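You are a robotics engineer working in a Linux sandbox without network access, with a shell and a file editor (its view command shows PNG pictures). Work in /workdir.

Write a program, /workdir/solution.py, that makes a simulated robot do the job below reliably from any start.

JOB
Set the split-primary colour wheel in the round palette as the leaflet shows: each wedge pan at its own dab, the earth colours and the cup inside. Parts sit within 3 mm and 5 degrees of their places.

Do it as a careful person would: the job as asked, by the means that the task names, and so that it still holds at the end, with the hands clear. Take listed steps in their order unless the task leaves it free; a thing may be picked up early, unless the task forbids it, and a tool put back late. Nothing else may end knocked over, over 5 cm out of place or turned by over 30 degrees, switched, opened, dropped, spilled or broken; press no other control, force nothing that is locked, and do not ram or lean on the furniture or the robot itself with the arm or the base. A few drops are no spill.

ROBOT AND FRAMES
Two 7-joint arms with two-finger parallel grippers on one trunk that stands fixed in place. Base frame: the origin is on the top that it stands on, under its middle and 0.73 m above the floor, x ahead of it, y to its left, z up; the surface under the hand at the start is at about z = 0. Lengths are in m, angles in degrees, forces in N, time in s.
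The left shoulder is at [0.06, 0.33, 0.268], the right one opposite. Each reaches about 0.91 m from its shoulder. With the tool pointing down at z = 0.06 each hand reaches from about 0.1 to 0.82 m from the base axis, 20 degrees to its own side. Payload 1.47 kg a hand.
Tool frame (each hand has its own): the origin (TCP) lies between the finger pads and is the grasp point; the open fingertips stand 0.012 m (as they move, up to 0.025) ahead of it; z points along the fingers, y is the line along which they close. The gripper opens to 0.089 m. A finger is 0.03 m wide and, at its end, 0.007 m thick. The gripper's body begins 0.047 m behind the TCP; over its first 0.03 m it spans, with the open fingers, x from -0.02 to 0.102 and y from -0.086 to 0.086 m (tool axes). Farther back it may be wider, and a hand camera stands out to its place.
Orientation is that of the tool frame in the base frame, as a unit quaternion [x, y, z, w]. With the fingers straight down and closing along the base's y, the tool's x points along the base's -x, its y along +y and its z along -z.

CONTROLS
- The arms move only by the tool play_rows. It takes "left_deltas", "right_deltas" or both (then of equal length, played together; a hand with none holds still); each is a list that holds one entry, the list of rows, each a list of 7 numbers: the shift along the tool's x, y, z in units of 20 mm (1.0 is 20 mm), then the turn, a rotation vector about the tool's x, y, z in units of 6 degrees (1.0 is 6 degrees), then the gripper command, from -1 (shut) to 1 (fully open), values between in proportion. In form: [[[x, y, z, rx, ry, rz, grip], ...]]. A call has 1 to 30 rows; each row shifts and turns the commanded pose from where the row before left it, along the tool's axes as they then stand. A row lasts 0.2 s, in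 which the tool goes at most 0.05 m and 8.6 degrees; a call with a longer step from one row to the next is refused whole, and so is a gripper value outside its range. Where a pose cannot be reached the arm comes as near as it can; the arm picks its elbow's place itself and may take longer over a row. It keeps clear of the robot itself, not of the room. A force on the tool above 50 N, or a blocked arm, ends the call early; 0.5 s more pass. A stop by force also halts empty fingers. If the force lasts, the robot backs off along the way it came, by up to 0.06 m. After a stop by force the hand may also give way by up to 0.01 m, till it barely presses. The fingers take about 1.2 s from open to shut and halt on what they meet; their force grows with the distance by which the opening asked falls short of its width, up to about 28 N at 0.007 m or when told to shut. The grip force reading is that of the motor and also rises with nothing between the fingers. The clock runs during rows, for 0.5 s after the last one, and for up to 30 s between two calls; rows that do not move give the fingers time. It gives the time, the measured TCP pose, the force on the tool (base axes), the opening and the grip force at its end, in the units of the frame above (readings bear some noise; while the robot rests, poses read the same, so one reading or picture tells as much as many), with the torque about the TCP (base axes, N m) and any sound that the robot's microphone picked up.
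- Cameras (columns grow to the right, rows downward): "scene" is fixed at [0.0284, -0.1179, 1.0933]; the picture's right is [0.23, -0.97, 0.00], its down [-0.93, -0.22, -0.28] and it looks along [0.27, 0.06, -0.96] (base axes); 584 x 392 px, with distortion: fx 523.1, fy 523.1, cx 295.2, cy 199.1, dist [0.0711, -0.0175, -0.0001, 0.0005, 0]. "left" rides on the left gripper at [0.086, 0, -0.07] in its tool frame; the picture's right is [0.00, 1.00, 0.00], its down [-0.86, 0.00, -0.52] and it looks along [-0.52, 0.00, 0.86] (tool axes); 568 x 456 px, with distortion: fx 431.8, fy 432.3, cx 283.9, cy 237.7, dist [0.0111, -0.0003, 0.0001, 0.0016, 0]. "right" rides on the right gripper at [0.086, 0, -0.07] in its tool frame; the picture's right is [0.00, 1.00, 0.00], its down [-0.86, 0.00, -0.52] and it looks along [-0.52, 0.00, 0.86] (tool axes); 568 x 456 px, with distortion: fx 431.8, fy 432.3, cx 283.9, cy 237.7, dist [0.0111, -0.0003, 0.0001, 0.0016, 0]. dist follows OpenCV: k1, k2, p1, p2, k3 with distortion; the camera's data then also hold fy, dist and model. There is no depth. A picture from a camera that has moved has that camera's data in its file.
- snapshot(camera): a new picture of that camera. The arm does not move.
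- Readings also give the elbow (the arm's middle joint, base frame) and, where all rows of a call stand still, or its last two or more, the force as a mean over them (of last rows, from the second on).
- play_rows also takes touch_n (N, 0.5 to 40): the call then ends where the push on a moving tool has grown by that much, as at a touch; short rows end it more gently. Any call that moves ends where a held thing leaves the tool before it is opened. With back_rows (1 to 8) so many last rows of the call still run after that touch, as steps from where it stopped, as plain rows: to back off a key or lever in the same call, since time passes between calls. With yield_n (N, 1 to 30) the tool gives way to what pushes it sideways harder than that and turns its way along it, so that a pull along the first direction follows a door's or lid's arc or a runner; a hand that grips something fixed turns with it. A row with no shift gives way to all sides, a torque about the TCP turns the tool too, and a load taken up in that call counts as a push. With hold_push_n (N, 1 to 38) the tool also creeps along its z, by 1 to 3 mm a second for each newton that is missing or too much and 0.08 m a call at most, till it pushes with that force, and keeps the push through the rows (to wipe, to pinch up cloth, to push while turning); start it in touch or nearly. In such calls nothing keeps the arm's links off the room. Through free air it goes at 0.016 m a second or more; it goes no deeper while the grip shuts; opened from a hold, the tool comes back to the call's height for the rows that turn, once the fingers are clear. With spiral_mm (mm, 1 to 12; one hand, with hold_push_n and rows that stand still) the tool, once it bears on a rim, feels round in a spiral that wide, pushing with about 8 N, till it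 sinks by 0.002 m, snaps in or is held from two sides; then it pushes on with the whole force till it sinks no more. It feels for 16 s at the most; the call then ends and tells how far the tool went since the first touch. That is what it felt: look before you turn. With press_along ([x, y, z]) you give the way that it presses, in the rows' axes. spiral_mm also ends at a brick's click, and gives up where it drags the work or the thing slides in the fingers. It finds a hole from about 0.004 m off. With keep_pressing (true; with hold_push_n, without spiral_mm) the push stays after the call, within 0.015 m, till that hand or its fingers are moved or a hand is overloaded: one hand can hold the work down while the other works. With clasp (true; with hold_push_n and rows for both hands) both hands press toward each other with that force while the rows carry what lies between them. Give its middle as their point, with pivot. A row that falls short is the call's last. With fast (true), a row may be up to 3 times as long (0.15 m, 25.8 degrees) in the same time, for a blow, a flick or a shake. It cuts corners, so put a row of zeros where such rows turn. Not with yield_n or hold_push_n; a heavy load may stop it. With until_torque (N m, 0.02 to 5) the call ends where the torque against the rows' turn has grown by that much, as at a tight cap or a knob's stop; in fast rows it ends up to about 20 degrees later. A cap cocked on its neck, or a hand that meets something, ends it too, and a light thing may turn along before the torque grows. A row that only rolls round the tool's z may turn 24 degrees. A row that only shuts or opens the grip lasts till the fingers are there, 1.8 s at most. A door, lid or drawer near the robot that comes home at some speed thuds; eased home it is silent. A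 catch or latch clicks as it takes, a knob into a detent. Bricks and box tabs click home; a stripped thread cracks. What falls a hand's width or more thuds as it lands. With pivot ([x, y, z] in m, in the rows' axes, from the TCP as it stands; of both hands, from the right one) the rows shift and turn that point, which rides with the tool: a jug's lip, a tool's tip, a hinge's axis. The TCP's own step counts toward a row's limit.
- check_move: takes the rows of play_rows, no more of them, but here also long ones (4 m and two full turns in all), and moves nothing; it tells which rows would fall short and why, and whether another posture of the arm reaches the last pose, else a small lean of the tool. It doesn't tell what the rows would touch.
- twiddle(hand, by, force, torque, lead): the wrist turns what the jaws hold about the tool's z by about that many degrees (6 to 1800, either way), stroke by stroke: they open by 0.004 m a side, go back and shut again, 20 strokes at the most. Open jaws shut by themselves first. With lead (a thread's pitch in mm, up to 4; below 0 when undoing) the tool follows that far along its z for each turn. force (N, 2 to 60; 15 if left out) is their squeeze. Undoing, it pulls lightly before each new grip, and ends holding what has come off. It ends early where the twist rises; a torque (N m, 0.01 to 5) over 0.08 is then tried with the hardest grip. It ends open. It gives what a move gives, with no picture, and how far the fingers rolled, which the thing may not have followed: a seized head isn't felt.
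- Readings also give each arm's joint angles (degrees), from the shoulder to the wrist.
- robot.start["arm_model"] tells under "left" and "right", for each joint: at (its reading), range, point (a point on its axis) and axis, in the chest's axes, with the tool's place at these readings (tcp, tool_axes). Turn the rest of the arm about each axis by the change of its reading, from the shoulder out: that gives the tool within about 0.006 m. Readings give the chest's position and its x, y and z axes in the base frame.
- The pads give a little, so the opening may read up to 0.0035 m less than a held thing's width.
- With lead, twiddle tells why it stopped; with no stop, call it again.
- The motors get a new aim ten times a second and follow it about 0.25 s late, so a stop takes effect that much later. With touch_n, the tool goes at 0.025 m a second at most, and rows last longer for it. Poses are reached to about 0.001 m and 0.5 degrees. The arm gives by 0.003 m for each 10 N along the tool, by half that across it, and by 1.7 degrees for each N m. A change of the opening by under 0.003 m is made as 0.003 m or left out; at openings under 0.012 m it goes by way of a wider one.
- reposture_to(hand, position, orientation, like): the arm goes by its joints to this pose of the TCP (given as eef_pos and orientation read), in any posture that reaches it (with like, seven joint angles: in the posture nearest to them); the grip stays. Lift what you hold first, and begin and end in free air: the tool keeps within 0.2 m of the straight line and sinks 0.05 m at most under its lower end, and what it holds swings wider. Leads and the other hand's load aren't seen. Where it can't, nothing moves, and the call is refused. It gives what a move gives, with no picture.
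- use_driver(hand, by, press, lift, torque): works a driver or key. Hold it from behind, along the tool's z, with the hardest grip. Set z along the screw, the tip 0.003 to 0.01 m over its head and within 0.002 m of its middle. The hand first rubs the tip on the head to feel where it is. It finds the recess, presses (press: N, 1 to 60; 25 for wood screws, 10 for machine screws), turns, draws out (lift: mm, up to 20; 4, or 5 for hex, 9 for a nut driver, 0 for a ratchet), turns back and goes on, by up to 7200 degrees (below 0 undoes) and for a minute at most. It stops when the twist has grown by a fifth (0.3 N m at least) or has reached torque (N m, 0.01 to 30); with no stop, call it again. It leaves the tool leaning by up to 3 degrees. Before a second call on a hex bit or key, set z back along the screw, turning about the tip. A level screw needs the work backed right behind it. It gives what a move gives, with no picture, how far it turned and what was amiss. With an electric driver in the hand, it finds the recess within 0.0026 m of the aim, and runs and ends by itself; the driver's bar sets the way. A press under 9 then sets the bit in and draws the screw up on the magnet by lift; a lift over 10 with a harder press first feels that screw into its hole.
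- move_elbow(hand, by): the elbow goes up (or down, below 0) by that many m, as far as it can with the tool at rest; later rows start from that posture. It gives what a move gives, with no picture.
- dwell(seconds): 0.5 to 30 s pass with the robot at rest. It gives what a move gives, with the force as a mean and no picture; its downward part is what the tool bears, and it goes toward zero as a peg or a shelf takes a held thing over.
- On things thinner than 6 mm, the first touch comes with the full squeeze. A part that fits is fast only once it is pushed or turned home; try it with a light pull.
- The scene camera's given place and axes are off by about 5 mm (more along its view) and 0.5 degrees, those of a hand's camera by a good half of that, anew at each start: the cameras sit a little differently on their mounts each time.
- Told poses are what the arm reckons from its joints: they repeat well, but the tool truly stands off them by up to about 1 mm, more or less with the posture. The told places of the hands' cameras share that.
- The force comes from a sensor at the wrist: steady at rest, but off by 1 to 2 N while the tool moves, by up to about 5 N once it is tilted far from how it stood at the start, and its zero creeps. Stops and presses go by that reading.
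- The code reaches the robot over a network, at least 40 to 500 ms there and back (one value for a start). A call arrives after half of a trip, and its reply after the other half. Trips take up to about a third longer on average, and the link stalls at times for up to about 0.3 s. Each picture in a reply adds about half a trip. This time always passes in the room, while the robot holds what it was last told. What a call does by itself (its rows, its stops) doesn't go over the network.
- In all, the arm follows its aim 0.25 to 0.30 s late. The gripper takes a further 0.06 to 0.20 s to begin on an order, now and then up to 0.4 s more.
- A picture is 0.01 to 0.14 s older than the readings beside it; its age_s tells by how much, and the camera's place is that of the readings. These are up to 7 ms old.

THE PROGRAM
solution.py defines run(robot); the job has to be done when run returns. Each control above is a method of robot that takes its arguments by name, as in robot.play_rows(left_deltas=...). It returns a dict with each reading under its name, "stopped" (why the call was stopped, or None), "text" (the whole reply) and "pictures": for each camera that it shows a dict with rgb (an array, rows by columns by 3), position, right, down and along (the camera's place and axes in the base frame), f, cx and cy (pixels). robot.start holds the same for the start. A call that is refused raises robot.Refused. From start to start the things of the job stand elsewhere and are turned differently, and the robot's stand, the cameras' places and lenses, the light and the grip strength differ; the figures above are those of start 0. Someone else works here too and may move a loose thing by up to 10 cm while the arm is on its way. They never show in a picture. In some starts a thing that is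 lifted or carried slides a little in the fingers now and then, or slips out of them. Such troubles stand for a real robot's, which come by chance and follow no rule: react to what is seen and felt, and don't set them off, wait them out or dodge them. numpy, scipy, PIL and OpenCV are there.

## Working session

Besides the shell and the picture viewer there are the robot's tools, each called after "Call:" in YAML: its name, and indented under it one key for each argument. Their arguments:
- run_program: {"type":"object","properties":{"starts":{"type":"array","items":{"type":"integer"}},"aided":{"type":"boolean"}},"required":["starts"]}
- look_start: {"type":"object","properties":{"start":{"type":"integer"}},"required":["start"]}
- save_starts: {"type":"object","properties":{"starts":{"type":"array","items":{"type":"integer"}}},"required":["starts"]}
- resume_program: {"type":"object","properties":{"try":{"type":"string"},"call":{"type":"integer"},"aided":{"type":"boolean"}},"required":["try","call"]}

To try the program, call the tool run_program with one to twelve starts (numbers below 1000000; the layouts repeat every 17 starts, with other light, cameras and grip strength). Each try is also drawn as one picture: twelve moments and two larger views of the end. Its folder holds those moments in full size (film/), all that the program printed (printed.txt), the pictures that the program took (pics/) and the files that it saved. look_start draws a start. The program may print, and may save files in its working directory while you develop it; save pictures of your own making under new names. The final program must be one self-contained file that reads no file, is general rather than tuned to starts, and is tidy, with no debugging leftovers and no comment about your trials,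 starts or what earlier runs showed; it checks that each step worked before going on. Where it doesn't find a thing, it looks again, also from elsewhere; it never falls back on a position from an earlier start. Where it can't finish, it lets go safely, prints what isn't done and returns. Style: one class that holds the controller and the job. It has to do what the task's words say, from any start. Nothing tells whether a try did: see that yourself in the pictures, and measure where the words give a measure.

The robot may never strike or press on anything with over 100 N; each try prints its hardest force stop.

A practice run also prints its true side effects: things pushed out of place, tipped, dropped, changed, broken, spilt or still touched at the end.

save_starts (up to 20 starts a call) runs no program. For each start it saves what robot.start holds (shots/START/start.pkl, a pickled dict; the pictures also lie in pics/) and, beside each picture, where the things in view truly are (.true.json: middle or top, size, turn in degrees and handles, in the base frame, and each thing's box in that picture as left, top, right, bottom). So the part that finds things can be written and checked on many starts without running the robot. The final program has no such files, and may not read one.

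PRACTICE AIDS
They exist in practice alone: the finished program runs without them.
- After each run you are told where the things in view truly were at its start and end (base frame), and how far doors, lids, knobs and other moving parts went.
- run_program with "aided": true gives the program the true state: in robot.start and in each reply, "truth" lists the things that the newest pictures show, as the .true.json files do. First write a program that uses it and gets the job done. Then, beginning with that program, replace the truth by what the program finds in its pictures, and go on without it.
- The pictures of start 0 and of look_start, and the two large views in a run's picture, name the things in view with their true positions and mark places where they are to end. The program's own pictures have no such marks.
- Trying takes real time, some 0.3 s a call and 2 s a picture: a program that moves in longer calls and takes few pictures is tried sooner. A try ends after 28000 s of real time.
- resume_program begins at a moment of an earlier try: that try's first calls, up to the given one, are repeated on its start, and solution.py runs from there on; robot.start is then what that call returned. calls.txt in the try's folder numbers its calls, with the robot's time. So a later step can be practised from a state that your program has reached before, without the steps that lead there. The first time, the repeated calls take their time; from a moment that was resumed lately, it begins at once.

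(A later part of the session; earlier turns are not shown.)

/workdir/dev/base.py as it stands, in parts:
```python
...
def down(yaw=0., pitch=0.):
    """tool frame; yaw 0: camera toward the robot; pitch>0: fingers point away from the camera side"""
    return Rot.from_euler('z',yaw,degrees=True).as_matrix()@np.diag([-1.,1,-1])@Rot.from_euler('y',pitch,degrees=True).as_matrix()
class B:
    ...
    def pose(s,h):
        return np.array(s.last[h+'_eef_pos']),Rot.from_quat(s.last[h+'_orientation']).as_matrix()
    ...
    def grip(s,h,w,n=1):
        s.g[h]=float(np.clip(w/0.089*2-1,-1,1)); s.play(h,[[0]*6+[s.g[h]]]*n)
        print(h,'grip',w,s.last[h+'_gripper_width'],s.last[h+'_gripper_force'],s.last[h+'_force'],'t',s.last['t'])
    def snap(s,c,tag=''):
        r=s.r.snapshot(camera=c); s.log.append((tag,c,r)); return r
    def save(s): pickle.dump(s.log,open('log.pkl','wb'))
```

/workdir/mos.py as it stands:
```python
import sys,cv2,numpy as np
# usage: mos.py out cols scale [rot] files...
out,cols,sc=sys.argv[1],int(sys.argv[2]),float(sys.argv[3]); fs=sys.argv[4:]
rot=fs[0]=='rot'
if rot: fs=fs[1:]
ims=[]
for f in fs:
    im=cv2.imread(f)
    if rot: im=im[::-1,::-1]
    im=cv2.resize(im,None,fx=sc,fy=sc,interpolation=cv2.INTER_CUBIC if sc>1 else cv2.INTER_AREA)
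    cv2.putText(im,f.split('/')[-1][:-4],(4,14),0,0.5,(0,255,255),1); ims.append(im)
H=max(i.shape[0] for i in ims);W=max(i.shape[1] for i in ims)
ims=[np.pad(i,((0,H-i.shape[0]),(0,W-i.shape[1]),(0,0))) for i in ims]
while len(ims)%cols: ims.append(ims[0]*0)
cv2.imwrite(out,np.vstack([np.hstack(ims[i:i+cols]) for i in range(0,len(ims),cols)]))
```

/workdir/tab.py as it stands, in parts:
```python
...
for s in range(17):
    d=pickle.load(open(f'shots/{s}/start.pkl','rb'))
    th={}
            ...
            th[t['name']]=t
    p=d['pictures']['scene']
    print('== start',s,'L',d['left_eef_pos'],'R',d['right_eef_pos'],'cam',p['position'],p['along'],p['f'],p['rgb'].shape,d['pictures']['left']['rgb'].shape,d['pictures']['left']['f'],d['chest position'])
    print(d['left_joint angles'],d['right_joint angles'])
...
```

View /workdir/runs/004_start0/film.png

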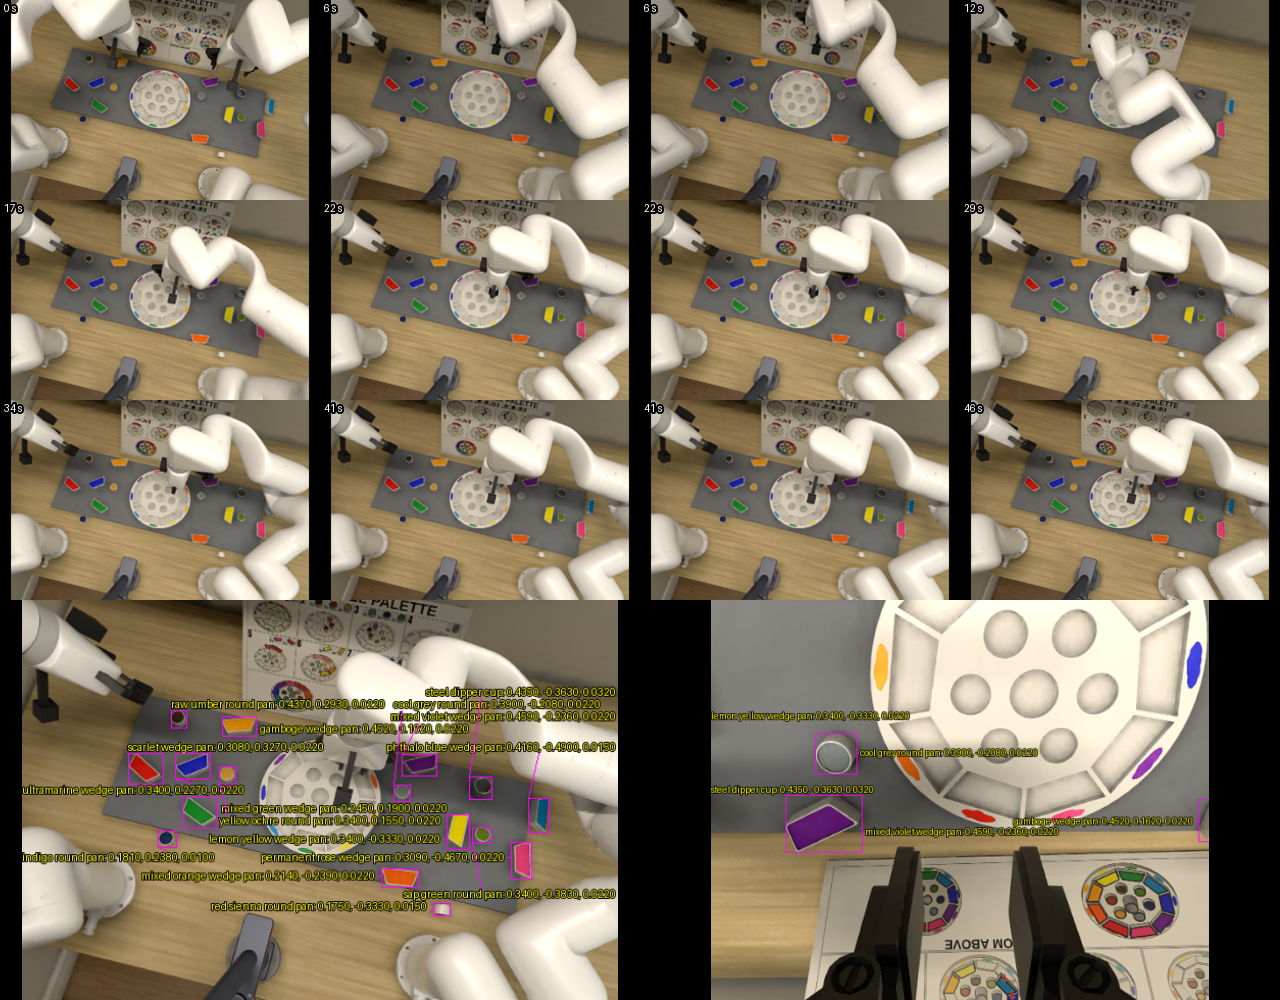

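```bash
cd /workdir; P=runs/004_start0/pics; ls $P | grep png | tr '\n' ' '; python3 mos.py v/a.png 3 1.1 rot $(ls $P/*_right.png | sed -n 2,6p)
```

```text
000_left.png 000_right.png 000_scene.png 003_right.png 006_right.png 008_right.png 010_right.png 013_right.png 016_left.png 019_left.png 023_left.png 024_right.png 026_left.png 027_right.png 029_left.png 030_right.png 033_left.png 034_right.png 036_left.png 037_right.png 039_left.png 040_right.png 044_left.png 047_left.png 049_left.png 051_left.png 
```

View /workdir/v/a.png

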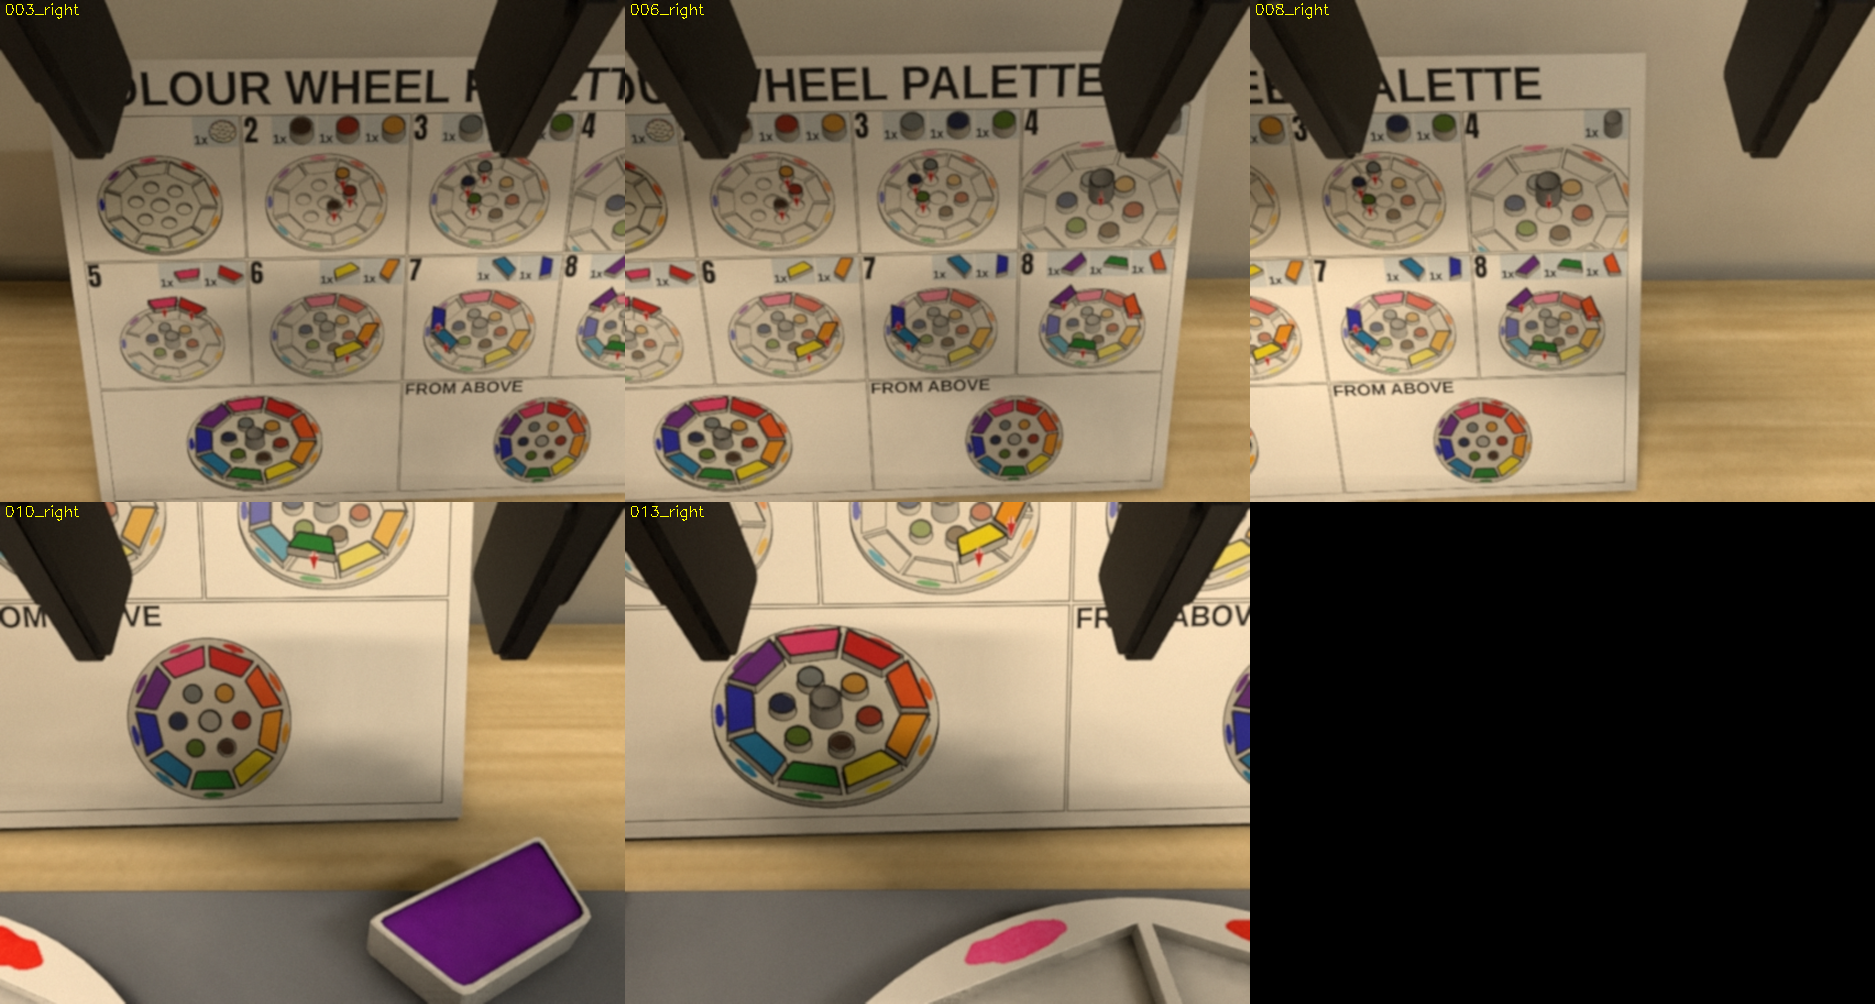

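```bash
cd /workdir; cat > dev/rect.py <<'E'
import pickle,cv2,numpy as np
def proj(p,P):
    R=np.array([p['right'],p['down'],p['along']]); c=(P-p['position'])@R.T
    x=c[...,0]/c[...,2];y=c[...,1]/c[...,2]; k1,k2,p1,p2,k3=p.get('dist',[0]*5)[:5]; r=x*x+y*y
    g=1+k1*r+k2*r*r+k3*r**3
    u=(x*g+2*p1*x*y+p2*(r+2*x*x))*p['f']+p['cx']; v=(y*g+p1*(r+2*y*y)+2*p2*x*y)*p.get('fy',p['f'])+p['cy']
    bad=(c[...,2]<0.01)|(r>2.2)
    return np.where(bad,-9,u).astype('f4'),np.where(bad,-9,v).astype('f4')
if __name__=='__main__':
    ims=[]
    for s in (1,2,6,11,15,9):
        d=pickle.load(open(f'shots/{s}/start.pkl','rb')); p=d['pictures']['scene']; print(s,p.get('model'),p.get('dist'),d['left_elbow'])
        X,Y=np.meshgrid(np.arange(1.0,-0.3,-0.003),np.arange(1.0,-1.0,-0.003),indexing='ij')
        u,v=proj(p,np.stack([X,Y,X*0],-1))
        im=cv2.remap(p['rgb'][:,:,::-1].copy(),u,v,1)
        for k in np.arange(-10,11):
            c=int(round((1-k*.1)/.003)); cv2.line(im,(c,0),(c,8 if k%5 else 999),(0,255,255),1); cv2.line(im,(0,c),(8 if k%5 else 999,c),(0,255,255),1)
        cv2.putText(im,str(s),(15,35),0,1,(0,0,255),2); ims.append(im)
    cv2.imwrite('v/a.png',np.vstack([np.hstack(ims[:3]),np.hstack(ims[3:])]))
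    for s in range(17):
        d=pickle.load(open(f'shots/{s}/start.pkl','rb'))
        print(s,[(c,p.get('model'),p['f'],p['cx'],p['cy'],list(p.get('dist'))[:2],p['rgb'].shape) for c,p in d['pictures'].items() if c!='right'])
E
python3 dev/rect.py | sed 's/np.float64//g'
```

```text
1 radial [ 0.0711 -0.0175 -0.0001  0.0005  0.    ] [0.2159, 0.301, 0.52]
2 radial [ 0.0711 -0.0175 -0.0001  0.0005  0.    ] [0.1159, 0.2681, 0.5541]
6 radial [ 0.0711 -0.0175 -0.0001  0.0005  0.    ] [0.1771, 0.268, 0.5349]
11 radial [ 0.0711 -0.0175 -0.0001  0.0005  0.    ] [-0.0051, 0.3969, 0.5511]
15 radial [ 0.0711 -0.0175 -0.0001  0.0005  0.    ] [0.081, 0.4829, 0.522]
9 radial [ 0.0711 -0.0175 -0.0001  0.0005  0.    ] [0.037, 0.348, 0.5639]
0 [('scene', 'radial', 523.1, 295.2, 199.1, [(0.0711), (-0.0175)], (392, 584, 3)), ('left', 'radial', 431.8, 283.9, 237.7, [(0.0111), (-0.0003)], (456, 568, 3))]
1 [('scene', 'radial', 427.0, 295.2, 199.1, [(0.0711), (-0.0175)], (392, 584, 3)), ('left', 'radial', 431.8, 283.9, 237.7, [(0.0111), (-0.0003)], (456, 568, 3))]
2 [('scene', 'radial', 505.6, 295.2, 199.1, [(0.0711), (-0.0175)], (392, 584, 3)), ('left', 'radial', 431.8, 283.9, 237.7, [(0.0111), (-0.0003)], (456, 568, 3))]
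3 [('scene', 'radial', 466.3, 295.2, 199.1, [(0.0711), (-0.0175)], (392, 584, 3)), ('left', 'radial', 431.8, 283.9, 237.7, [(0.0111), (-0.0003)], (456, 568, 3))]
4 [('scene', 'radial', 461.3, 295.2, 199.1, [(0.0711), (-0.0175)], (392, 584, 3)), ('left', 'radial', 431.8, 283.9, 237.7, [(0.0111), (-0.0003)], (456, 568, 3))]
5 [('scene', 'radial', 484.0, 295.2, 199.1, [(0.0711), (-0.0175)], (392, 584, 3)), ('left', 'radial', 431.8, 283.9, 237.7, [(0.0111), (-0.0003)], (456, 568, 3))]
6 [('scene', 'radial', 417.3, 295.2, 199.1, [(0.0711), (-0.0175)], (392, 584, 3)), ('left', 'radial', 431.8, 283.9, 237.7, [(0.0111), (-0.0003)], (456, 568, 3))]
7 [('scene', 'radial', 510.2, 295.2, 199.1, [(0.0711), (-0.0175)], (392, 584, 3)), ('left', 'radial', 431.8, 283.9, 237.7, [(0.0111), (-0.0003)], (456, 568, 3))]
8 [('scene', 'radial', 523.1, 295.2, 199.1, [(0.0711), (-0.0175)], (392, 584, 3)), ('left', 'radial', 431.8, 283.9, 237.7, [(0.0111), (-0.0003)], (456, 568, 3))]
9 [('scene', 'radial', 501.6, 295.2, 199.1, [(0.0711), (-0.0175)], (392, 584, 3)), ('left', 'radial', 431.8, 283.9, 237.7, [(0.0111), (-0.0003)], (456, 568, 3))]
10 [('scene', 'radial', 523.1, 295.2, 199.1, [(0.0711), (-0.0175)], (392, 584, 3)), ('left', 'radial', 431.8, 283.9, 237.7, [(0.0111), (-0.0003)], (456, 568, 3))]
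11 [('scene', 'radial', 229.5, 295.2, 199.1, [(0.0711), (-0.0175)], (392, 584, 3)), ('left', 'radial', 431.8, 283.9, 237.7, [(0.0111), (-0.0003)], (456, 568, 3))]
12 [('scene', 'radial', 523.1, 295.2, 199.1, [(0.0711), (-0.0175)], (392, 584, 3)), ('left', 'radial', 431.8, 283.9, 237.7, [(0.0111), (-0.0003)], (456, 568, 3))]
13 [('scene', 'radial', 523.1, 295.2, 199.1, [(0.0711), (-0.0175)], (392, 584, 3)), ('left', 'radial', 431.8, 283.9, 237.7, [(0.0111), (-0.0003)], (456, 568, 3))]
14 [('scene', 'radial', 430.2, 295.2, 199.1, [(0.0711), (-0.0175)], (392, 584, 3)), ('left', 'radial', 431.8, 283.9, 237.7, [(0.0111), (-0.0003)], (456, 568, 3))]
15 [('scene', 'radial', 523.1, 295.2, 199.1, [(0.0711), (-0.0175)], (392, 584, 3)), ('left', 'radial', 431.8, 283.9, 237.7, [(0.0111), (-0.0003)], (456, 568, 3))]
16 [('scene', 'radial', 523.1, 295.2, 199.1, [(0.0711), (-0.0175)], (392, 584, 3)), ('left', 'radial', 431.8, 283.9, 237.7, [(0.0111), (-0.0003)], (456, 568, 3))]
```

View /workdir/v/a.png

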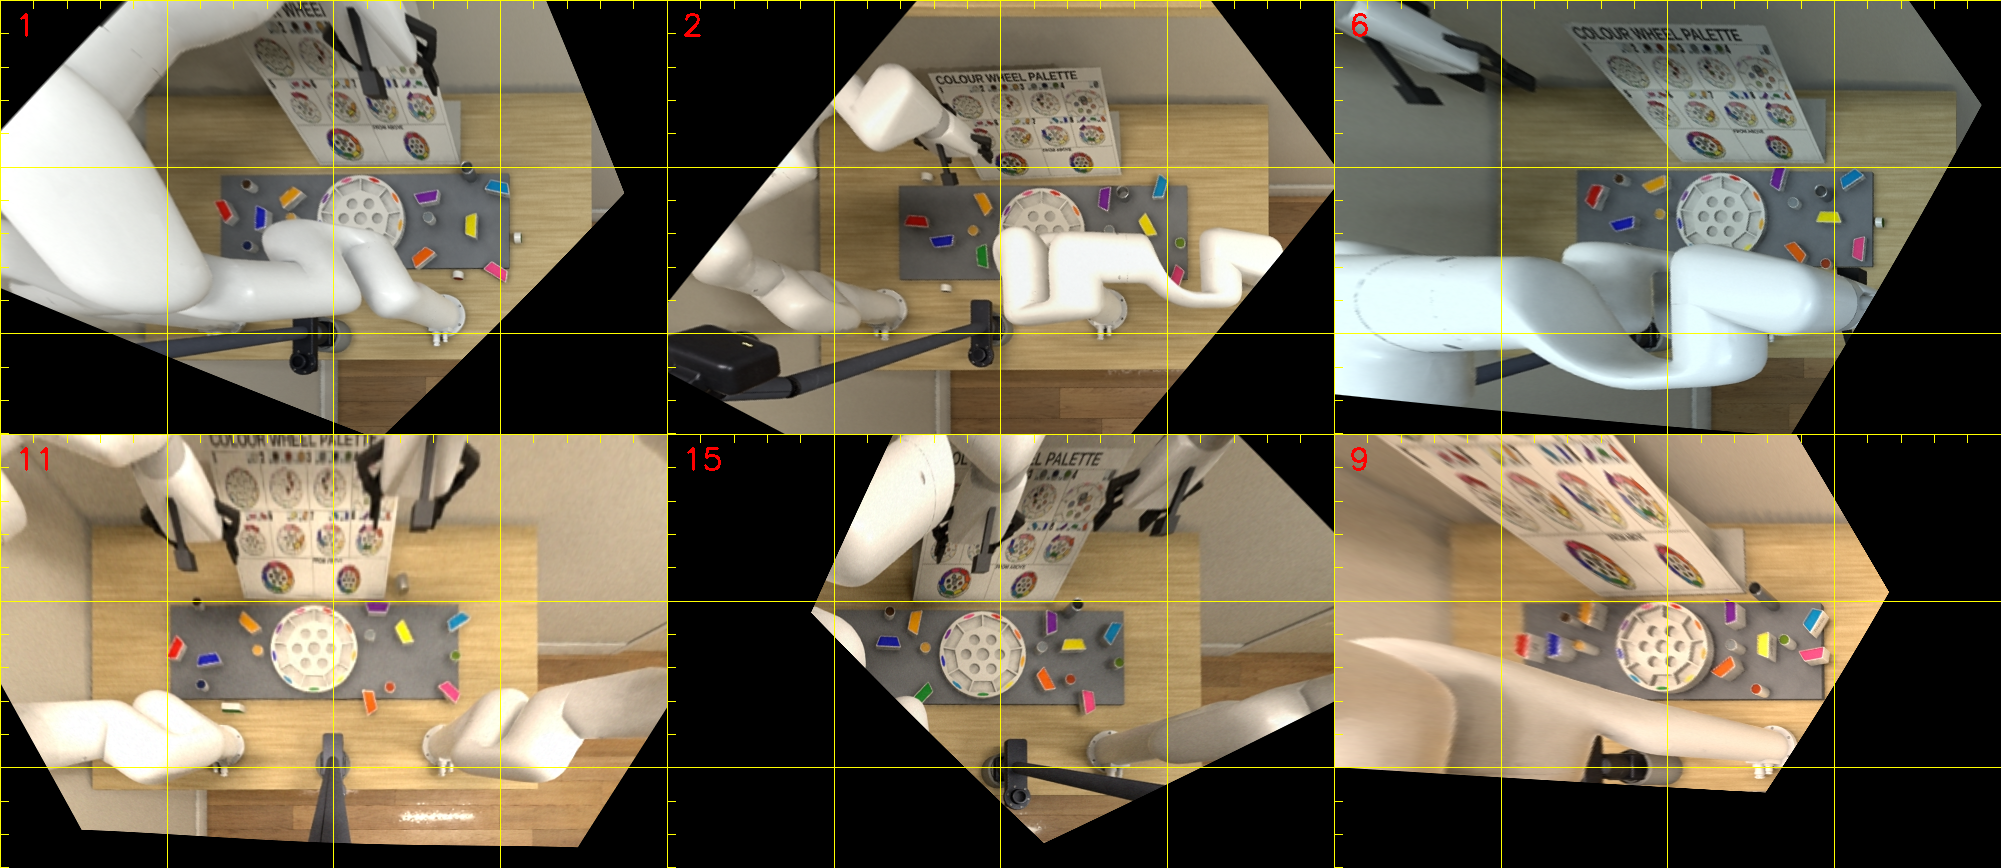

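```bash
cd /workdir; cat > dev/kin.py <<'E'
import numpy as np
from scipy.spatial.transform import Rotation as Rot
def skew(v):
    return np.array([[0,-v[2],v[1]],[v[2],0,-v[0]],[-v[1],v[0],0.]])
class Arm:
    def __init__(s,start,h):
        m=start['arm_model'][h]; C=np.array(start['chest axes']).T; o=np.array(start['chest position'])
        s.q0=np.radians(m['at']); s.lim=np.radians(m['range'])
        s.pt=np.array(m['point'])@C.T+o; a=np.array(m['axis'])@C.T; s.ax=a/np.linalg.norm(a,axis=1)[:,None]
        s.tcp=C@m['tcp']+o; s.R=Rot.from_matrix(C@np.array(m['tool_axes']).T).as_matrix()
        s.K=[skew(a) for a in s.ax]
    def fk(s,q):
        q=np.atleast_2d(q); n=len(q); R=np.tile(np.eye(3),(n,1,1)); t=np.zeros((n,3)); P=[];A=[]
        for j in range(7):
            P.append(R@s.pt[j]+t); A.append(R@s.ax[j])
            d=(q[:,j]-s.q0[j])[:,None,None]; K=s.K[j]
            R=R@(np.eye(3)+np.sin(d)*K+(1-np.cos(d))*(K@K)); t=P[-1]-R@s.pt[j]
        return R@s.tcp+t,R@s.R,np.stack(P,1),np.stack(A,1)
    def step(s,q,p,Rt,W=None):
        x,R,P,A=s.fk(q)
        J=np.concatenate([np.cross(A,x[:,None]-P),A],2).transpose(0,2,1)
        e=np.concatenate([p-x,Rot.from_matrix(Rt@R.transpose(0,2,1)).as_rotvec()],1)
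        if W is not None: J=J*W
        d=(J.transpose(0,2,1)@np.linalg.solve(J@J.transpose(0,2,1)+1e-5*np.eye(6),e[...,None]))[...,0]
        return d if W is None else d*W
    def follow(s,q,p,Rt,n=40,W=None):
        q=np.atleast_2d(q).copy(); x,R,_,_=s.fk(q); rv=Rot.from_matrix(R[0].T@Rt).as_rotvec()
        for i in range(1,n+1):
            for k in range(2): q+=s.step(q,x+(p-x)*i/n,R[0]@Rot.from_rotvec(rv*i/n).as_matrix(),W)
        return q[0]
    def ik(s,p,Rt,j3=0.):
        best=None; W=np.array([1,1,0,1,1,1,1.])
        az=np.arctan2(p[1]-s.pt[0][1],p[0]-s.pt[0][0])*s.ax[0][2]
        q=np.array([[az,0,j3,2.0,j5,1.2,j7] for j7 in(-2.5,-1,0,1,2.5) for j5 in (0,-1.2,1.2)])
        for i in range(80):
            d=s.step(q,p,Rt,W); d/=np.maximum(1,np.abs(d).max(1)/0.3)[:,None]; q=np.clip(q+d,s.lim[:,0]+.05,s.lim[:,1]-.05)
        x,R,_,_=s.fk(q); e=np.linalg.norm(x-p,axis=1)+0.1*Rot.from_matrix(Rt@R.transpose(0,2,1)).magnitude()
        c=e*1000+np.abs(q[:,4])*.1; i=np.argmin(c)
        return q[i] if e[i]<1e-3 else None
E
cat > t1.py <<'E'
import sys; sys.path.insert(0,'dev')
from kin import *; from base import down; import pickle,re
np.set_printoptions(precision=4,suppress=True,linewidth=160)
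d=pickle.load(open('shots/0/start.pkl','rb'))
for h in ('left','right'):
    a=Arm(d,h); x,R,P,A=a.fk(np.radians([0,0,0,90,0,90,0])); print(x,R,P,A,sep='\n')
for run in ('003','004'):
    q=np.radians(d['right_joint angles'])
    for l in open(f'runs/{run}_start0/printed.txt'):
        if l.startswith('right go'):
            qn=np.radians(eval(re.findall(r'\[[^\]]*\]',l)[2])); x,R,_,_=a.fk(qn)
            print(np.degrees(qn-q).round(1),np.degrees(a.follow(q,x[0],R[0])-qn).round(1)); q=qn
E
python3 t1.py
```

```text
[[0.531  0.3303 0.3919]]
[[[ 1.      0.0005 -0.0001]
  [ 0.0005 -1.      0.    ]
  [-0.0001 -0.     -1.    ]]]
[[[0.06   0.33   0.2682]
  [0.06   0.33   0.2682]
  [0.06   0.3301 0.5613]
  [0.1125 0.3301 0.5612]
  [0.4549 0.3302 0.6387]
  [0.4549 0.3302 0.6387]
  [0.531  0.3303 0.5417]]]
[[[ 0.      0.     -1.    ]
  [-0.0004  1.      0.    ]
  [-0.     -0.0001 -1.    ]
  [-0.0004  1.      0.    ]
  [-1.     -0.0004  0.0001]
  [-0.0005  1.      0.0001]
  [ 0.0001 -0.      1.    ]]]
[[ 0.5313 -0.3297  0.3919]]
[[[ 1.      0.0004 -0.0001]
  [ 0.0004 -1.      0.    ]
  [-0.0001 -0.     -1.    ]]]
[[[ 0.0602 -0.33    0.2682]
  [ 0.0602 -0.33    0.2682]
  [ 0.0603 -0.33    0.5612]
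  [ 0.1128 -0.33    0.5612]
  [ 0.4553 -0.3298  0.6387]
  [ 0.4553 -0.3298  0.6387]
  [ 0.5313 -0.3297  0.5417]]]
[[[ 0.      0.      1.    ]
  [-0.0004  1.      0.    ]
  [ 0.0001 -0.      1.    ]
  [-0.0005  1.      0.    ]
  [ 1.      0.0005 -0.0002]
  [-0.0005  1.     -0.    ]
  [-0.0001  0.     -1.    ]]]
[ 10.8  63.8 -20.8 -18.8  56.1   6.3 -24.4] [-0.9 -0.7  1.3  0.1 -0.6 -0.4  0.5]
[ 21.8 -36.2   0.3  36.9 -45.4 -50.   40.7] [-2.3  0.9  2.2  0.1  1.3 -0.2 -1. ]
[ -0.2  15.3   1.4 -28.3   8.3  13.8  -6.7] [ 2.7  0.2 -2.8  0.   0.3 -0.  -0.2]
[  0.8   6.6  -0.5  13.5   7.1 -17.1  -2.7] [-2.1 -0.5  2.2  0.  -0.9  0.   0.7]
[ -8.1 -34.4   6.6   1.1 -31.5  21.2  11.9] [-1.3  0.7  0.9  0.1  0.9 -0.4 -0.7]
[  1.8   5.5  -6.8  13.1  -2.  -17.1   3.6] [-0.  0.  0.  0.  0. -0. -0.]
[-16.9 -21.7  12.5  -4.6  -6.1  23.5  -9.1] [-0.  0.  0.  0.  0. -0. -0.]
[ -1.    2.6  -7.8  14.1  -7.6 -15.8   5.4] [ 0.1 -0.1 -0.1 -0.  -0.1  0.1  0.1]
[ 12.8  53.7  -9.7 -27.5  26.2 -24.9  -2. ] [-0.2 -0.1  0.3  0.  -0.1 -0.   0.1]
[ -1.  -21.2   0.1  16.2 -17.3  -2.8   2.9] [ 1.9 -0.3 -1.7 -0.  -0.5  0.1  0.4]
[ -6.6 -16.9   0.6   8.7 -12.4   3.   -1.9] [-1.5  0.7  1.   0.1  0.9 -0.4 -0.7]
[  2.7  18.8 -13.5  26.5  -4.  -44.6   8. ] [ 0.5 -0.1 -0.5 -0.  -0.2  0.1  0.2]
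[  4.3  27.2  17.7 -22.5  34.6   6.1  -3.6] [-0.3 -0.1  0.3  0.  -0.3 -0.   0.2]
[  2.  -50.9   2.3  10.9 -23.2  41.6  12.8] [-1.1  0.5  0.8  0.1  0.7 -0.3 -0.6]
[ 51.  -54.8 -10.6  -6.8 -41.4  43.8 -52.7] [-31.4  41.9  -1.5   4.8  27.9 -35.6 -24.9]
[-10.1  14.6  -4.1   1.6   8.1 -13.8  83.4] [-0.1  0.1 -0.   0.   0.1 -0.1 -0.1]
```

```bash
cd /workdir; cat >> dev/base.py <<'E'
    def rep(s,h,p,R,j3=0.):
        if not hasattr(s,'arms'): s.arms={k:Arm(s.r.start,k) for k in('left','right')}
        q=s.arms[h].ik(np.array(p,float),R,np.radians(j3))
        if q is None: print('no ik',p); return False
        q0=np.array(s.last[h+'_joint angles']); t0=s.last['t']; w=time.time()
        try: s.last=s.r.reposture_to(hand=h,position=[float(v) for v in p],orientation=Rot.from_matrix(R).as_quat().tolist(),like=np.degrees(q).tolist())
        except s.r.Refused as e: print('REFUSED',np.round(p,3),np.degrees(q).round(),e); return False
        x,Q=s.pose(h)
        print(h,'rep',np.round(p,3),'err',np.round((x-p)*1000,1),round(np.degrees(Rot.from_matrix(Q.T@R).magnitude()),2),np.degrees(q).round(),'dq',np.abs(np.degrees(q)-s.last[h+'_joint angles']).max().round(1),'travel',np.abs(np.degrees(q)-q0).max().round(),'dt',round(s.last['t']-t0,1),'real',round(time.time()-w,1),s.last['stopped'])
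        return True
    def view(s,h,target,dist,yaw,pitch,tag='',up=0.15):
        R=down(yaw,pitch); ray=np.array([-0.52,0,0.86])+up*np.array([0.86,0,0.52]); ray/=np.linalg.norm(ray)
        p=np.array(target)-R@(np.array([0.086,0,-0.07])+dist*ray)
        if s.rep(h,p,R):
            s.last=s.r.dwell(seconds=0.5); r=s.snap(h,tag); r['read']={k:v for k,v in s.last.items() if k!='truth'}
E
cat dev/kin.py dev/base.py > solution.py; cat >> solution.py <<'E'
def run(robot):
    b=B(robot)
    b.rep('left',[0.38,0.1,0.25],down(0)); print(b.last['text'])
    for i in range(3):
        b.last=robot.dwell(seconds=0.5); print(b.last['left_eef_pos'],b.last['left_orientation'])
    b.view('right',[0.38,0.1,0.33],0.40,90,-50,'side far',0)
    b.grip('left',0.03)
    b.view('right',[0.36,0.1,0.27],0.25,90,-59,'side',0.1)
    b.rep('left',[0.38,0.1,0.25],down(90))
    b.view('right',[0.38,0.1,0.27],0.25,90,-59,'front',0.1)
    for w in (0.089,0.075,0.06,0.045,0.02,0.0):
        b.grip('left',w); b.snap('right','front %g'%b.last['left_gripper_width']); b.snap('left','own %g'%b.last['left_gripper_width'])
    b.grip('left',0.089)
    b.rep('left',[0.36,0.30,0.30],down(90))
    c=[0.34,-0.045,0.027]
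    for yaw,pitch,dist in ((0,20,0.33),(-90,10,0.26),(180,10,0.26),(90,10,0.26),(90,0,0.17),(-30,0,0.17)):
        b.view('right',c,dist,yaw,pitch,'pal')
    for t,nm in (([0.34,-0.345,0.032],'lemon'),([0.435,-0.363,0.04],'cup'),([0.39,-0.208,0.032],'grey')):
        for yaw,pitch,dist in ((90,20,0.19),(180,0,0.19),(-80,-15,0.22)):
            b.view('right',t,dist,yaw,pitch,nm)
    b.rep('right',[0.36,-0.35,0.30],down(90))
    b.snap('scene')
    for yaw,pitch,dist in ((0,20,0.33),(90,10,0.26),(180,10,0.26),(-90,10,0.26),(-90,0,0.17),(30,0,0.17)):
        b.view('left',c,dist,yaw,pitch,'pal')
    b.save()
E
```

```text
(no output)
```

Call:
run_program:
  starts: [0]
  aided: true

```text
start 0: the program ran to its end; ended at 141 s after 100 calls; force stops 0; side effects: none; picture: runs/005_start0/film.png
truly, at the start (base frame, m): scarlet wedge pan middle [0.308, 0.327, 0.022], turned -118.0 degrees; mixed orange wedge pan middle [0.214, -0.239, 0.022], turned -82.0 degrees; gamboge wedge pan middle [0.452, 0.162, 0.022], turned -71.0 degrees; lemon yellow wedge pan middle [0.34, -0.333, 0.022], turned 178.0 degrees; mixed green wedge pan middle [0.245, 0.19, 0.022], turned -112.0 degrees; phthalo blue wedge pan middle [0.416, -0.49, 0.015], turned -179.0 degrees; ultramarine wedge pan middle [0.34, 0.227, 0.022], turned -52.0 degrees; mixed violet wedge pan middle [0.459, -0.236, 0.022], turned -63.0 degrees; permanent rose wedge pan middle [0.309, -0.467, 0.022], turned -171.0 degrees; yellow ochre round pan middle [0.34, 0.155, 0.022], turned -90.0 degrees; red sienna round pan middle [0.175, -0.333, 0.015], turned 95.0 degrees; raw umber round pan middle [0.437, 0.293, 0.022], turned 67.0 degrees; sap green round pan middle [0.34, -0.383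, 0.022], turned -111.0 degrees; indigo round pan middle [0.181, 0.238, 0.01], turned -116.0 degrees; cool grey round pan middle [0.39, -0.208, 0.022], turned 148.0 degrees; steel dipper cup middle [0.435, -0.363, 0.032], turned -90.0 degrees
truly, at the end (base frame, m): scarlet wedge pan middle [0.308, 0.327, 0.022], turned -118.0 degrees; mixed orange wedge pan middle [0.214, -0.239, 0.022], turned -82.0 degrees; gamboge wedge pan middle [0.452, 0.162, 0.022], turned -71.0 degrees; lemon yellow wedge pan middle [0.34, -0.333, 0.022], turned 178.0 degrees; mixed green wedge pan middle [0.245, 0.19, 0.022], turned -112.0 degrees; phthalo blue wedge pan middle [0.416, -0.49, 0.015], turned -179.0 degrees; ultramarine wedge pan middle [0.34, 0.227, 0.022], turned -52.0 degrees; mixed violet wedge pan middle [0.459, -0.236, 0.022], turned -63.0 degrees; permanent rose wedge pan middle [0.309, -0.467, 0.022], turned -171.0 degrees; yellow ochre round pan middle [0.34, 0.155, 0.022], turned -90.0 degrees; red sienna round pan middle [0.175, -0.333, 0.015], turned 95.0 degrees; sap green round pan middle [0.34, -0.383, 0.022], turned -111.0 degrees; indigo round pan middle [0.181, 0.238, 0.01], turned -116.0 degrees; cool grey round pan middle [0.39, -0.208, 0.022], turned 148.0 degrees; steel dipper cup middle [0.435, -0.363, 0.032], turned -90.0 degrees; round palette middle [0.34, -0.045, 0.02], turned -90.0 degrees
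5.6 travel 88.0 dt 2.9 real 1.3 None
right rep [ 0.34  -0.024  0.114] err [-0.1 -0.3  0.2] 0.23 [ 47.  -0.   0. 138.   0.  42. 138.] dq 4.4 travel 24.0 dt 1.6 real 0.8 None
right rep [ 0.358 -0.055  0.114] err [ 0.1 -0.2 -0.1] 0.27 [  43.   -2.    0.  140.    0.   42. -107.] dq 2.5 travel 245.0 dt 5.9 real 3.6 None
right rep [ 0.34  -0.297  0.127] err [ 0.4 -0.3 -0.4] 0.23 [ 19. -23.   0. 158. -23.  55. 125.] dq 3.2 travel 232.0 dt 5.7 real 3.4 None
right rep [ 0.327 -0.345  0.137] err [-0.1  0.  -0.3] 0.11 [ -3. -35.   0. 164.   0.  51.  -3.] dq 0.1 travel 126.0 dt 3.6 real 2.1 None
right rep [ 0.334 -0.312  0.161] err [-0.1  0.5 -0.1] 0.25 [ 14. -35.   0. 160. -18.  57. -76.] dq 1.6 travel 72.0 dt 2.5 real 1.5 None
right rep [ 0.435 -0.315  0.135] err [ 0.   0.  -0.3] 0.34 [ 12.  -7.   0. 142. -25.  52. 119.] dq 3.2 travel 194.0 dt 4.9 real 3.0 None
right rep [ 0.422 -0.363  0.145] err [ 0.1 -0.1  0. ] 0.16 [ -5. -14.   0. 146.   0.  48.  -5.] dq 2.4 travel 124.0 dt 3.5 real 2.1 None
right rep [ 0.429 -0.33   0.169] err [-0.5 -0.1  0.4] 0.25 [  7. -15.   0. 144. -19.  52. -81.] dq 2.4 travel 76.0 dt 2.6 real 1.6 None
right rep [ 0.39  -0.16   0.127] err [-0.2 -0.1 -0.3] 0.18 [ 36.  -1.   0. 136. -19.  59. 138.] dq 14.9 travel 218.0 dt 5.4 real 3.4 None
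right rep [ 0.377 -0.208  0.137] err [ 0.2 -0.1  0.3] 0.32 [ 21. -18.   0. 151.   0.  47.  21.] dq 0.4 travel 116.0 dt 3.4 real 2.1 None
right rep [ 0.384 -0.175  0.161] err [ 0.3 -0.1 -0.1] 0.18 [ 33. -12.   0. 141. -16.  58. -57.] dq 0.4 travel 79.0 dt 2.7 real 1.6 None
right rep [ 0.36 -0.35  0.3 ] err [ 0.3  0.3 -0.5] 0.2 [ -4. -35.   0. 137.   0.  79.  86.] dq 1.0 travel 144.0 dt 4.0 real 2.3 None
left rep [ 0.382 -0.045  0.261] err [ 0.1  0.7 -0.3] 0.25 [  43.   16.    0.   91.   13.   88. -139.] dq 1.5 travel 56.0 dt 3.0 real 1.8 None
left rep [ 0.34  -0.029  0.197] err [ 0.4  0.2 -0.1] 0.21 [ 50.  -6.   0. 131.   9.  47. -46.] dq 2.9 travel 93.0 dt 3.8 real 2.1 None
left rep [ 0.324 -0.045  0.197] err [ 0.4 -0.3  0.1] 0.02 [ 58.  -4.   0. 128. -11.  51.  65.] dq 14.4 travel 111.0 dt 3.3 real 2.0 None
left rep [ 0.34  -0.061  0.197] err [ 0.3 -0.7  0.4] 0.22 [ 57.  10.   0. 108.  -6.  70. 149.] dq 3.5 travel 85.0 dt 2.8 real 1.6 None
left rep [ 0.34  -0.066  0.114] err [-0.3 -0.4  0.3] 0.23 [ 55.  11.   0. 123.   0.  46. 145.] dq 3.8 travel 24.0 dt 1.6 real 0.9 None
left rep [ 0.358 -0.035  0.114] err [ 0.2 -0.4  0.1] 0.2 [ 51.   9.   0. 126.   0.  45. -99.] dq 6.9 travel 245.0 dt 5.9 real 3.5 None
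```

```bash
cd /workdir; head -48 runs/005_start0/printed.txt | cut -c1-250; P=runs/005_start0/pics; ls $P | grep png | tr '\n' ' '; python3 mos.py v/a.png 3 1.15 rot $(ls $P/*_right.png | sed -n '2,5p;7p;10p'); python3 mos.py v/b.png 3 1.1  $(ls $P/*_right.png | sed -n '17,25p')
```

```text
left rep [0.38 0.1  0.25] err [-0.5  0.4 -0.5] 0.11 [  36.  -15.    0.  129.    0.   66. -144.] dq 0.1 travel 15.0 dt 1.2 real 0.8 None
t: 1.2
left_eef_pos: [0.3795, 0.1004, 0.2495]
left_orientation: [-0.001, 1.0, 0.0, 0.0]
left_force: [0.2, 0.5, 0.0]
left_torque: [-0.07, 0.03, 0.0]
left_gripper_width: 0.0888
left_gripper_force: 0.0
left_joint angles: [35.8, -15.3, -0.1, 129.3, 0.0, 66.1, -144.2]
left_elbow: [0.0379, 0.346, 0.564]
right_eef_pos: [0.3903, -0.2481, 0.3491]
right_orientation: [-0.001, 1.0, 0.001, 0.0]
right_force: [0.0, 0.0, 0.0]
right_torque: [0.01, -0.01, 0.0]
right_gripper_width: 0.0888
right_gripper_force: 0.0
right_joint angles: [75.7, -40.8, -41.6, 120.9, -25.7, 91.8, -139.2]
right_elbow: [0.054, -0.495, 0.515]
chest position: [0.0001, -0.0, 0.2682]
chest axes: [[1.0, 0.0, 0.0], [0.0, 1.0, 0.0], [0.0, 0.0, 1.0]]
[0.3796, 0.1001, 0.25] [-0.001, 1.0, 0.0, 0.0]
[0.3795, 0.1001, 0.25] [-0.001, 1.0, 0.0, 0.0]
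[0.3795, 0.1001, 0.25] [-0.001, 1.0, 0.0, 0.0]
right rep [ 0.38  -0.186  0.412] err [ 0.1 -0.1 -0.6] 0.35 [ -8. -30.   0. 127.  49.  92.  79.] dq 1.2 travel 218.0 dt 5.2 real 3.3 None
left grip 0.03 0.03 0.2 [0.1, 0.3, 0.0] t 12.9
right rep [ 0.36  -0.045  0.332] err [ 0.   0.1 -0.3] 0.18 [ 20. -30.   0. 145.  67.  61.  77.] dq 0.4 travel 30.0 dt 1.5 real 1.0 None
left rep [0.38 0.1  0.25] err [ 0.2 -0.1  0.7] 0.16 [ 36. -15.   0. 129.   0.  66. -54.] dq 2.3 travel 90.0 dt 2.9 real 1.6 None
right rep [ 0.38  -0.045  0.332] err [0.  0.1 0.3] 0.18 [ 19. -26.   0. 142.  67.  62.  75.] dq 0.6 travel 4.0 dt 1.0 real 0.6 None
left grip 0.089 0.0888 0.1 [-0.2, 0.3, 0.1] t 22.7
left grip 0.075 0.0747 0.1 [-0.1, 0.2, -0.1] t 24.4
left grip 0.06 0.06 0.0 [-0.1, 0.4, 0.1] t 26.2
left grip 0.045 0.0447 0.0 [-0.1, 0.5, -0.1] t 27.9
left grip 0.02 0.0201 0.2 [-0.1, 0.4, -0.2] t 29.9
left grip 0.0 0.0 22.4 [0.0, 0.4, 0.0] t 31.7
left grip 0.089 0.0888 0.2 [-0.2, 0.3, 0.0] t 34.6
left rep [0.36 0.3  0.3 ] err [-0.1  0.4  0.2] 0.27 [  6. -35.   0. 136.   0.  79. -84.] dq 1.0 travel 29.0 dt 1.5 real 1.0 None
right rep [ 0.382 -0.045  0.261] err [-0.   0.2 -0.4] 0.12 [  35.    4.    0.  105.   11.   87. -147.] dq 0.5 travel 223.0 dt 5.3 real 3.2 None
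right rep [ 0.34  -0.061  0.197] err [ 0.   0.2 -0.4] 0.21 [ 40. -18.   0. 143.  10.  49. -56.] dq 0.7 travel 91.0 dt 3.0 real 1.5 None
right rep [ 0.324 -0.045  0.197] err [0.1 0.5 0.4] 0.25 [ 51. -18.   0. 143. -10.  50.  57.] dq 3.8 travel 113.0 dt 3.4 real 1.5 None
right rep [ 0.34  -0.029  0.197] err [-0.5 -0.1 -0.1] 0.26 [ 50.  -3.   0. 125.  -7.  66. 144.] dq 5.6 travel 88.0 dt 2.9 real 1.3 None
right rep [ 0.34  -0.024  0.114] err [-0.1 -0.3  0.2] 0.23 [ 47.  -0.   0. 138.   0.  42. 138.] dq 4.4 travel 24.0 dt 1.6 real 0.8 None
right rep [ 0.358 -0.055  0.114] err [ 0.1 -0.2 -0.1] 0.27 [  43.   -2.    0.  140.    0.   42. -107.] dq 2.5 travel 245.0 dt 5.9 real 3.6 None
right rep [ 0.34  -0.297  0.127] err [ 0.4 -0.3 -0.4] 0.23 [ 19. -23.   0. 158. -23.  55. 125.] dq 3.2 travel 232.0 dt 5.7 real 3.4 None
right rep [ 0.327 -0.345  0.137] err [-0.1  0.  -0.3] 0.11 [ -3. -35.   0. 164.   0.  51.  -3.] dq 0.1 travel 126.0 dt 3.6 real 2.1 None
right rep [ 0.334 -0.312  0.161] err [-0.1  0.5 -0.1] 0.25 [ 14. -35.   0. 160. -18.  57. -76.] dq 1.6 travel 72.0 dt 2.5 real 1.5 None
right rep [ 0.435 -0.315  0.135] err [ 0.   0.  -0.3] 0.34 [ 12.  -7.   0. 142. -25.  52. 119.] dq 3.2 travel 194.0 dt 4.9 real 3.0 None
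right rep [ 0.422 -0.363  0.145] err [ 0.1 -0.1  0. ] 0.16 [ -5. -14.   0. 146.   0.  48.  -5.] dq 2.4 travel 124.0 dt 3.5 real 2.1 None
right rep [ 0.429 -0.33   0.169] err [-0.5 -0.1  0.4] 0.25 [  7. -15.   0. 144. -19.  52. -81.] dq 2.4 travel 76.0 dt 2.6 real 1.6 None
000_left.png 000_right.png 000_scene.png 008_right.png 013_right.png 018_right.png 020_right.png 021_left.png 023_right.png 024_left.png 027_right.png 028_left.png 030_right.png 031_left.png 033_right.png 034_left.png 037_right.png 038_left.png 044_right.png 048_right.png 051_right.png 055_right.png 058_right.png 062_right.png 066_right.png 070_right.png 073_right.png 077_right.png 081_right.png 084_right.png 088_right.png 092_right.png 095_right.png 098_scene.png 101_left.png 105_left.png 108_left.png 112_left.png 115_left.png 119_left.png 
```

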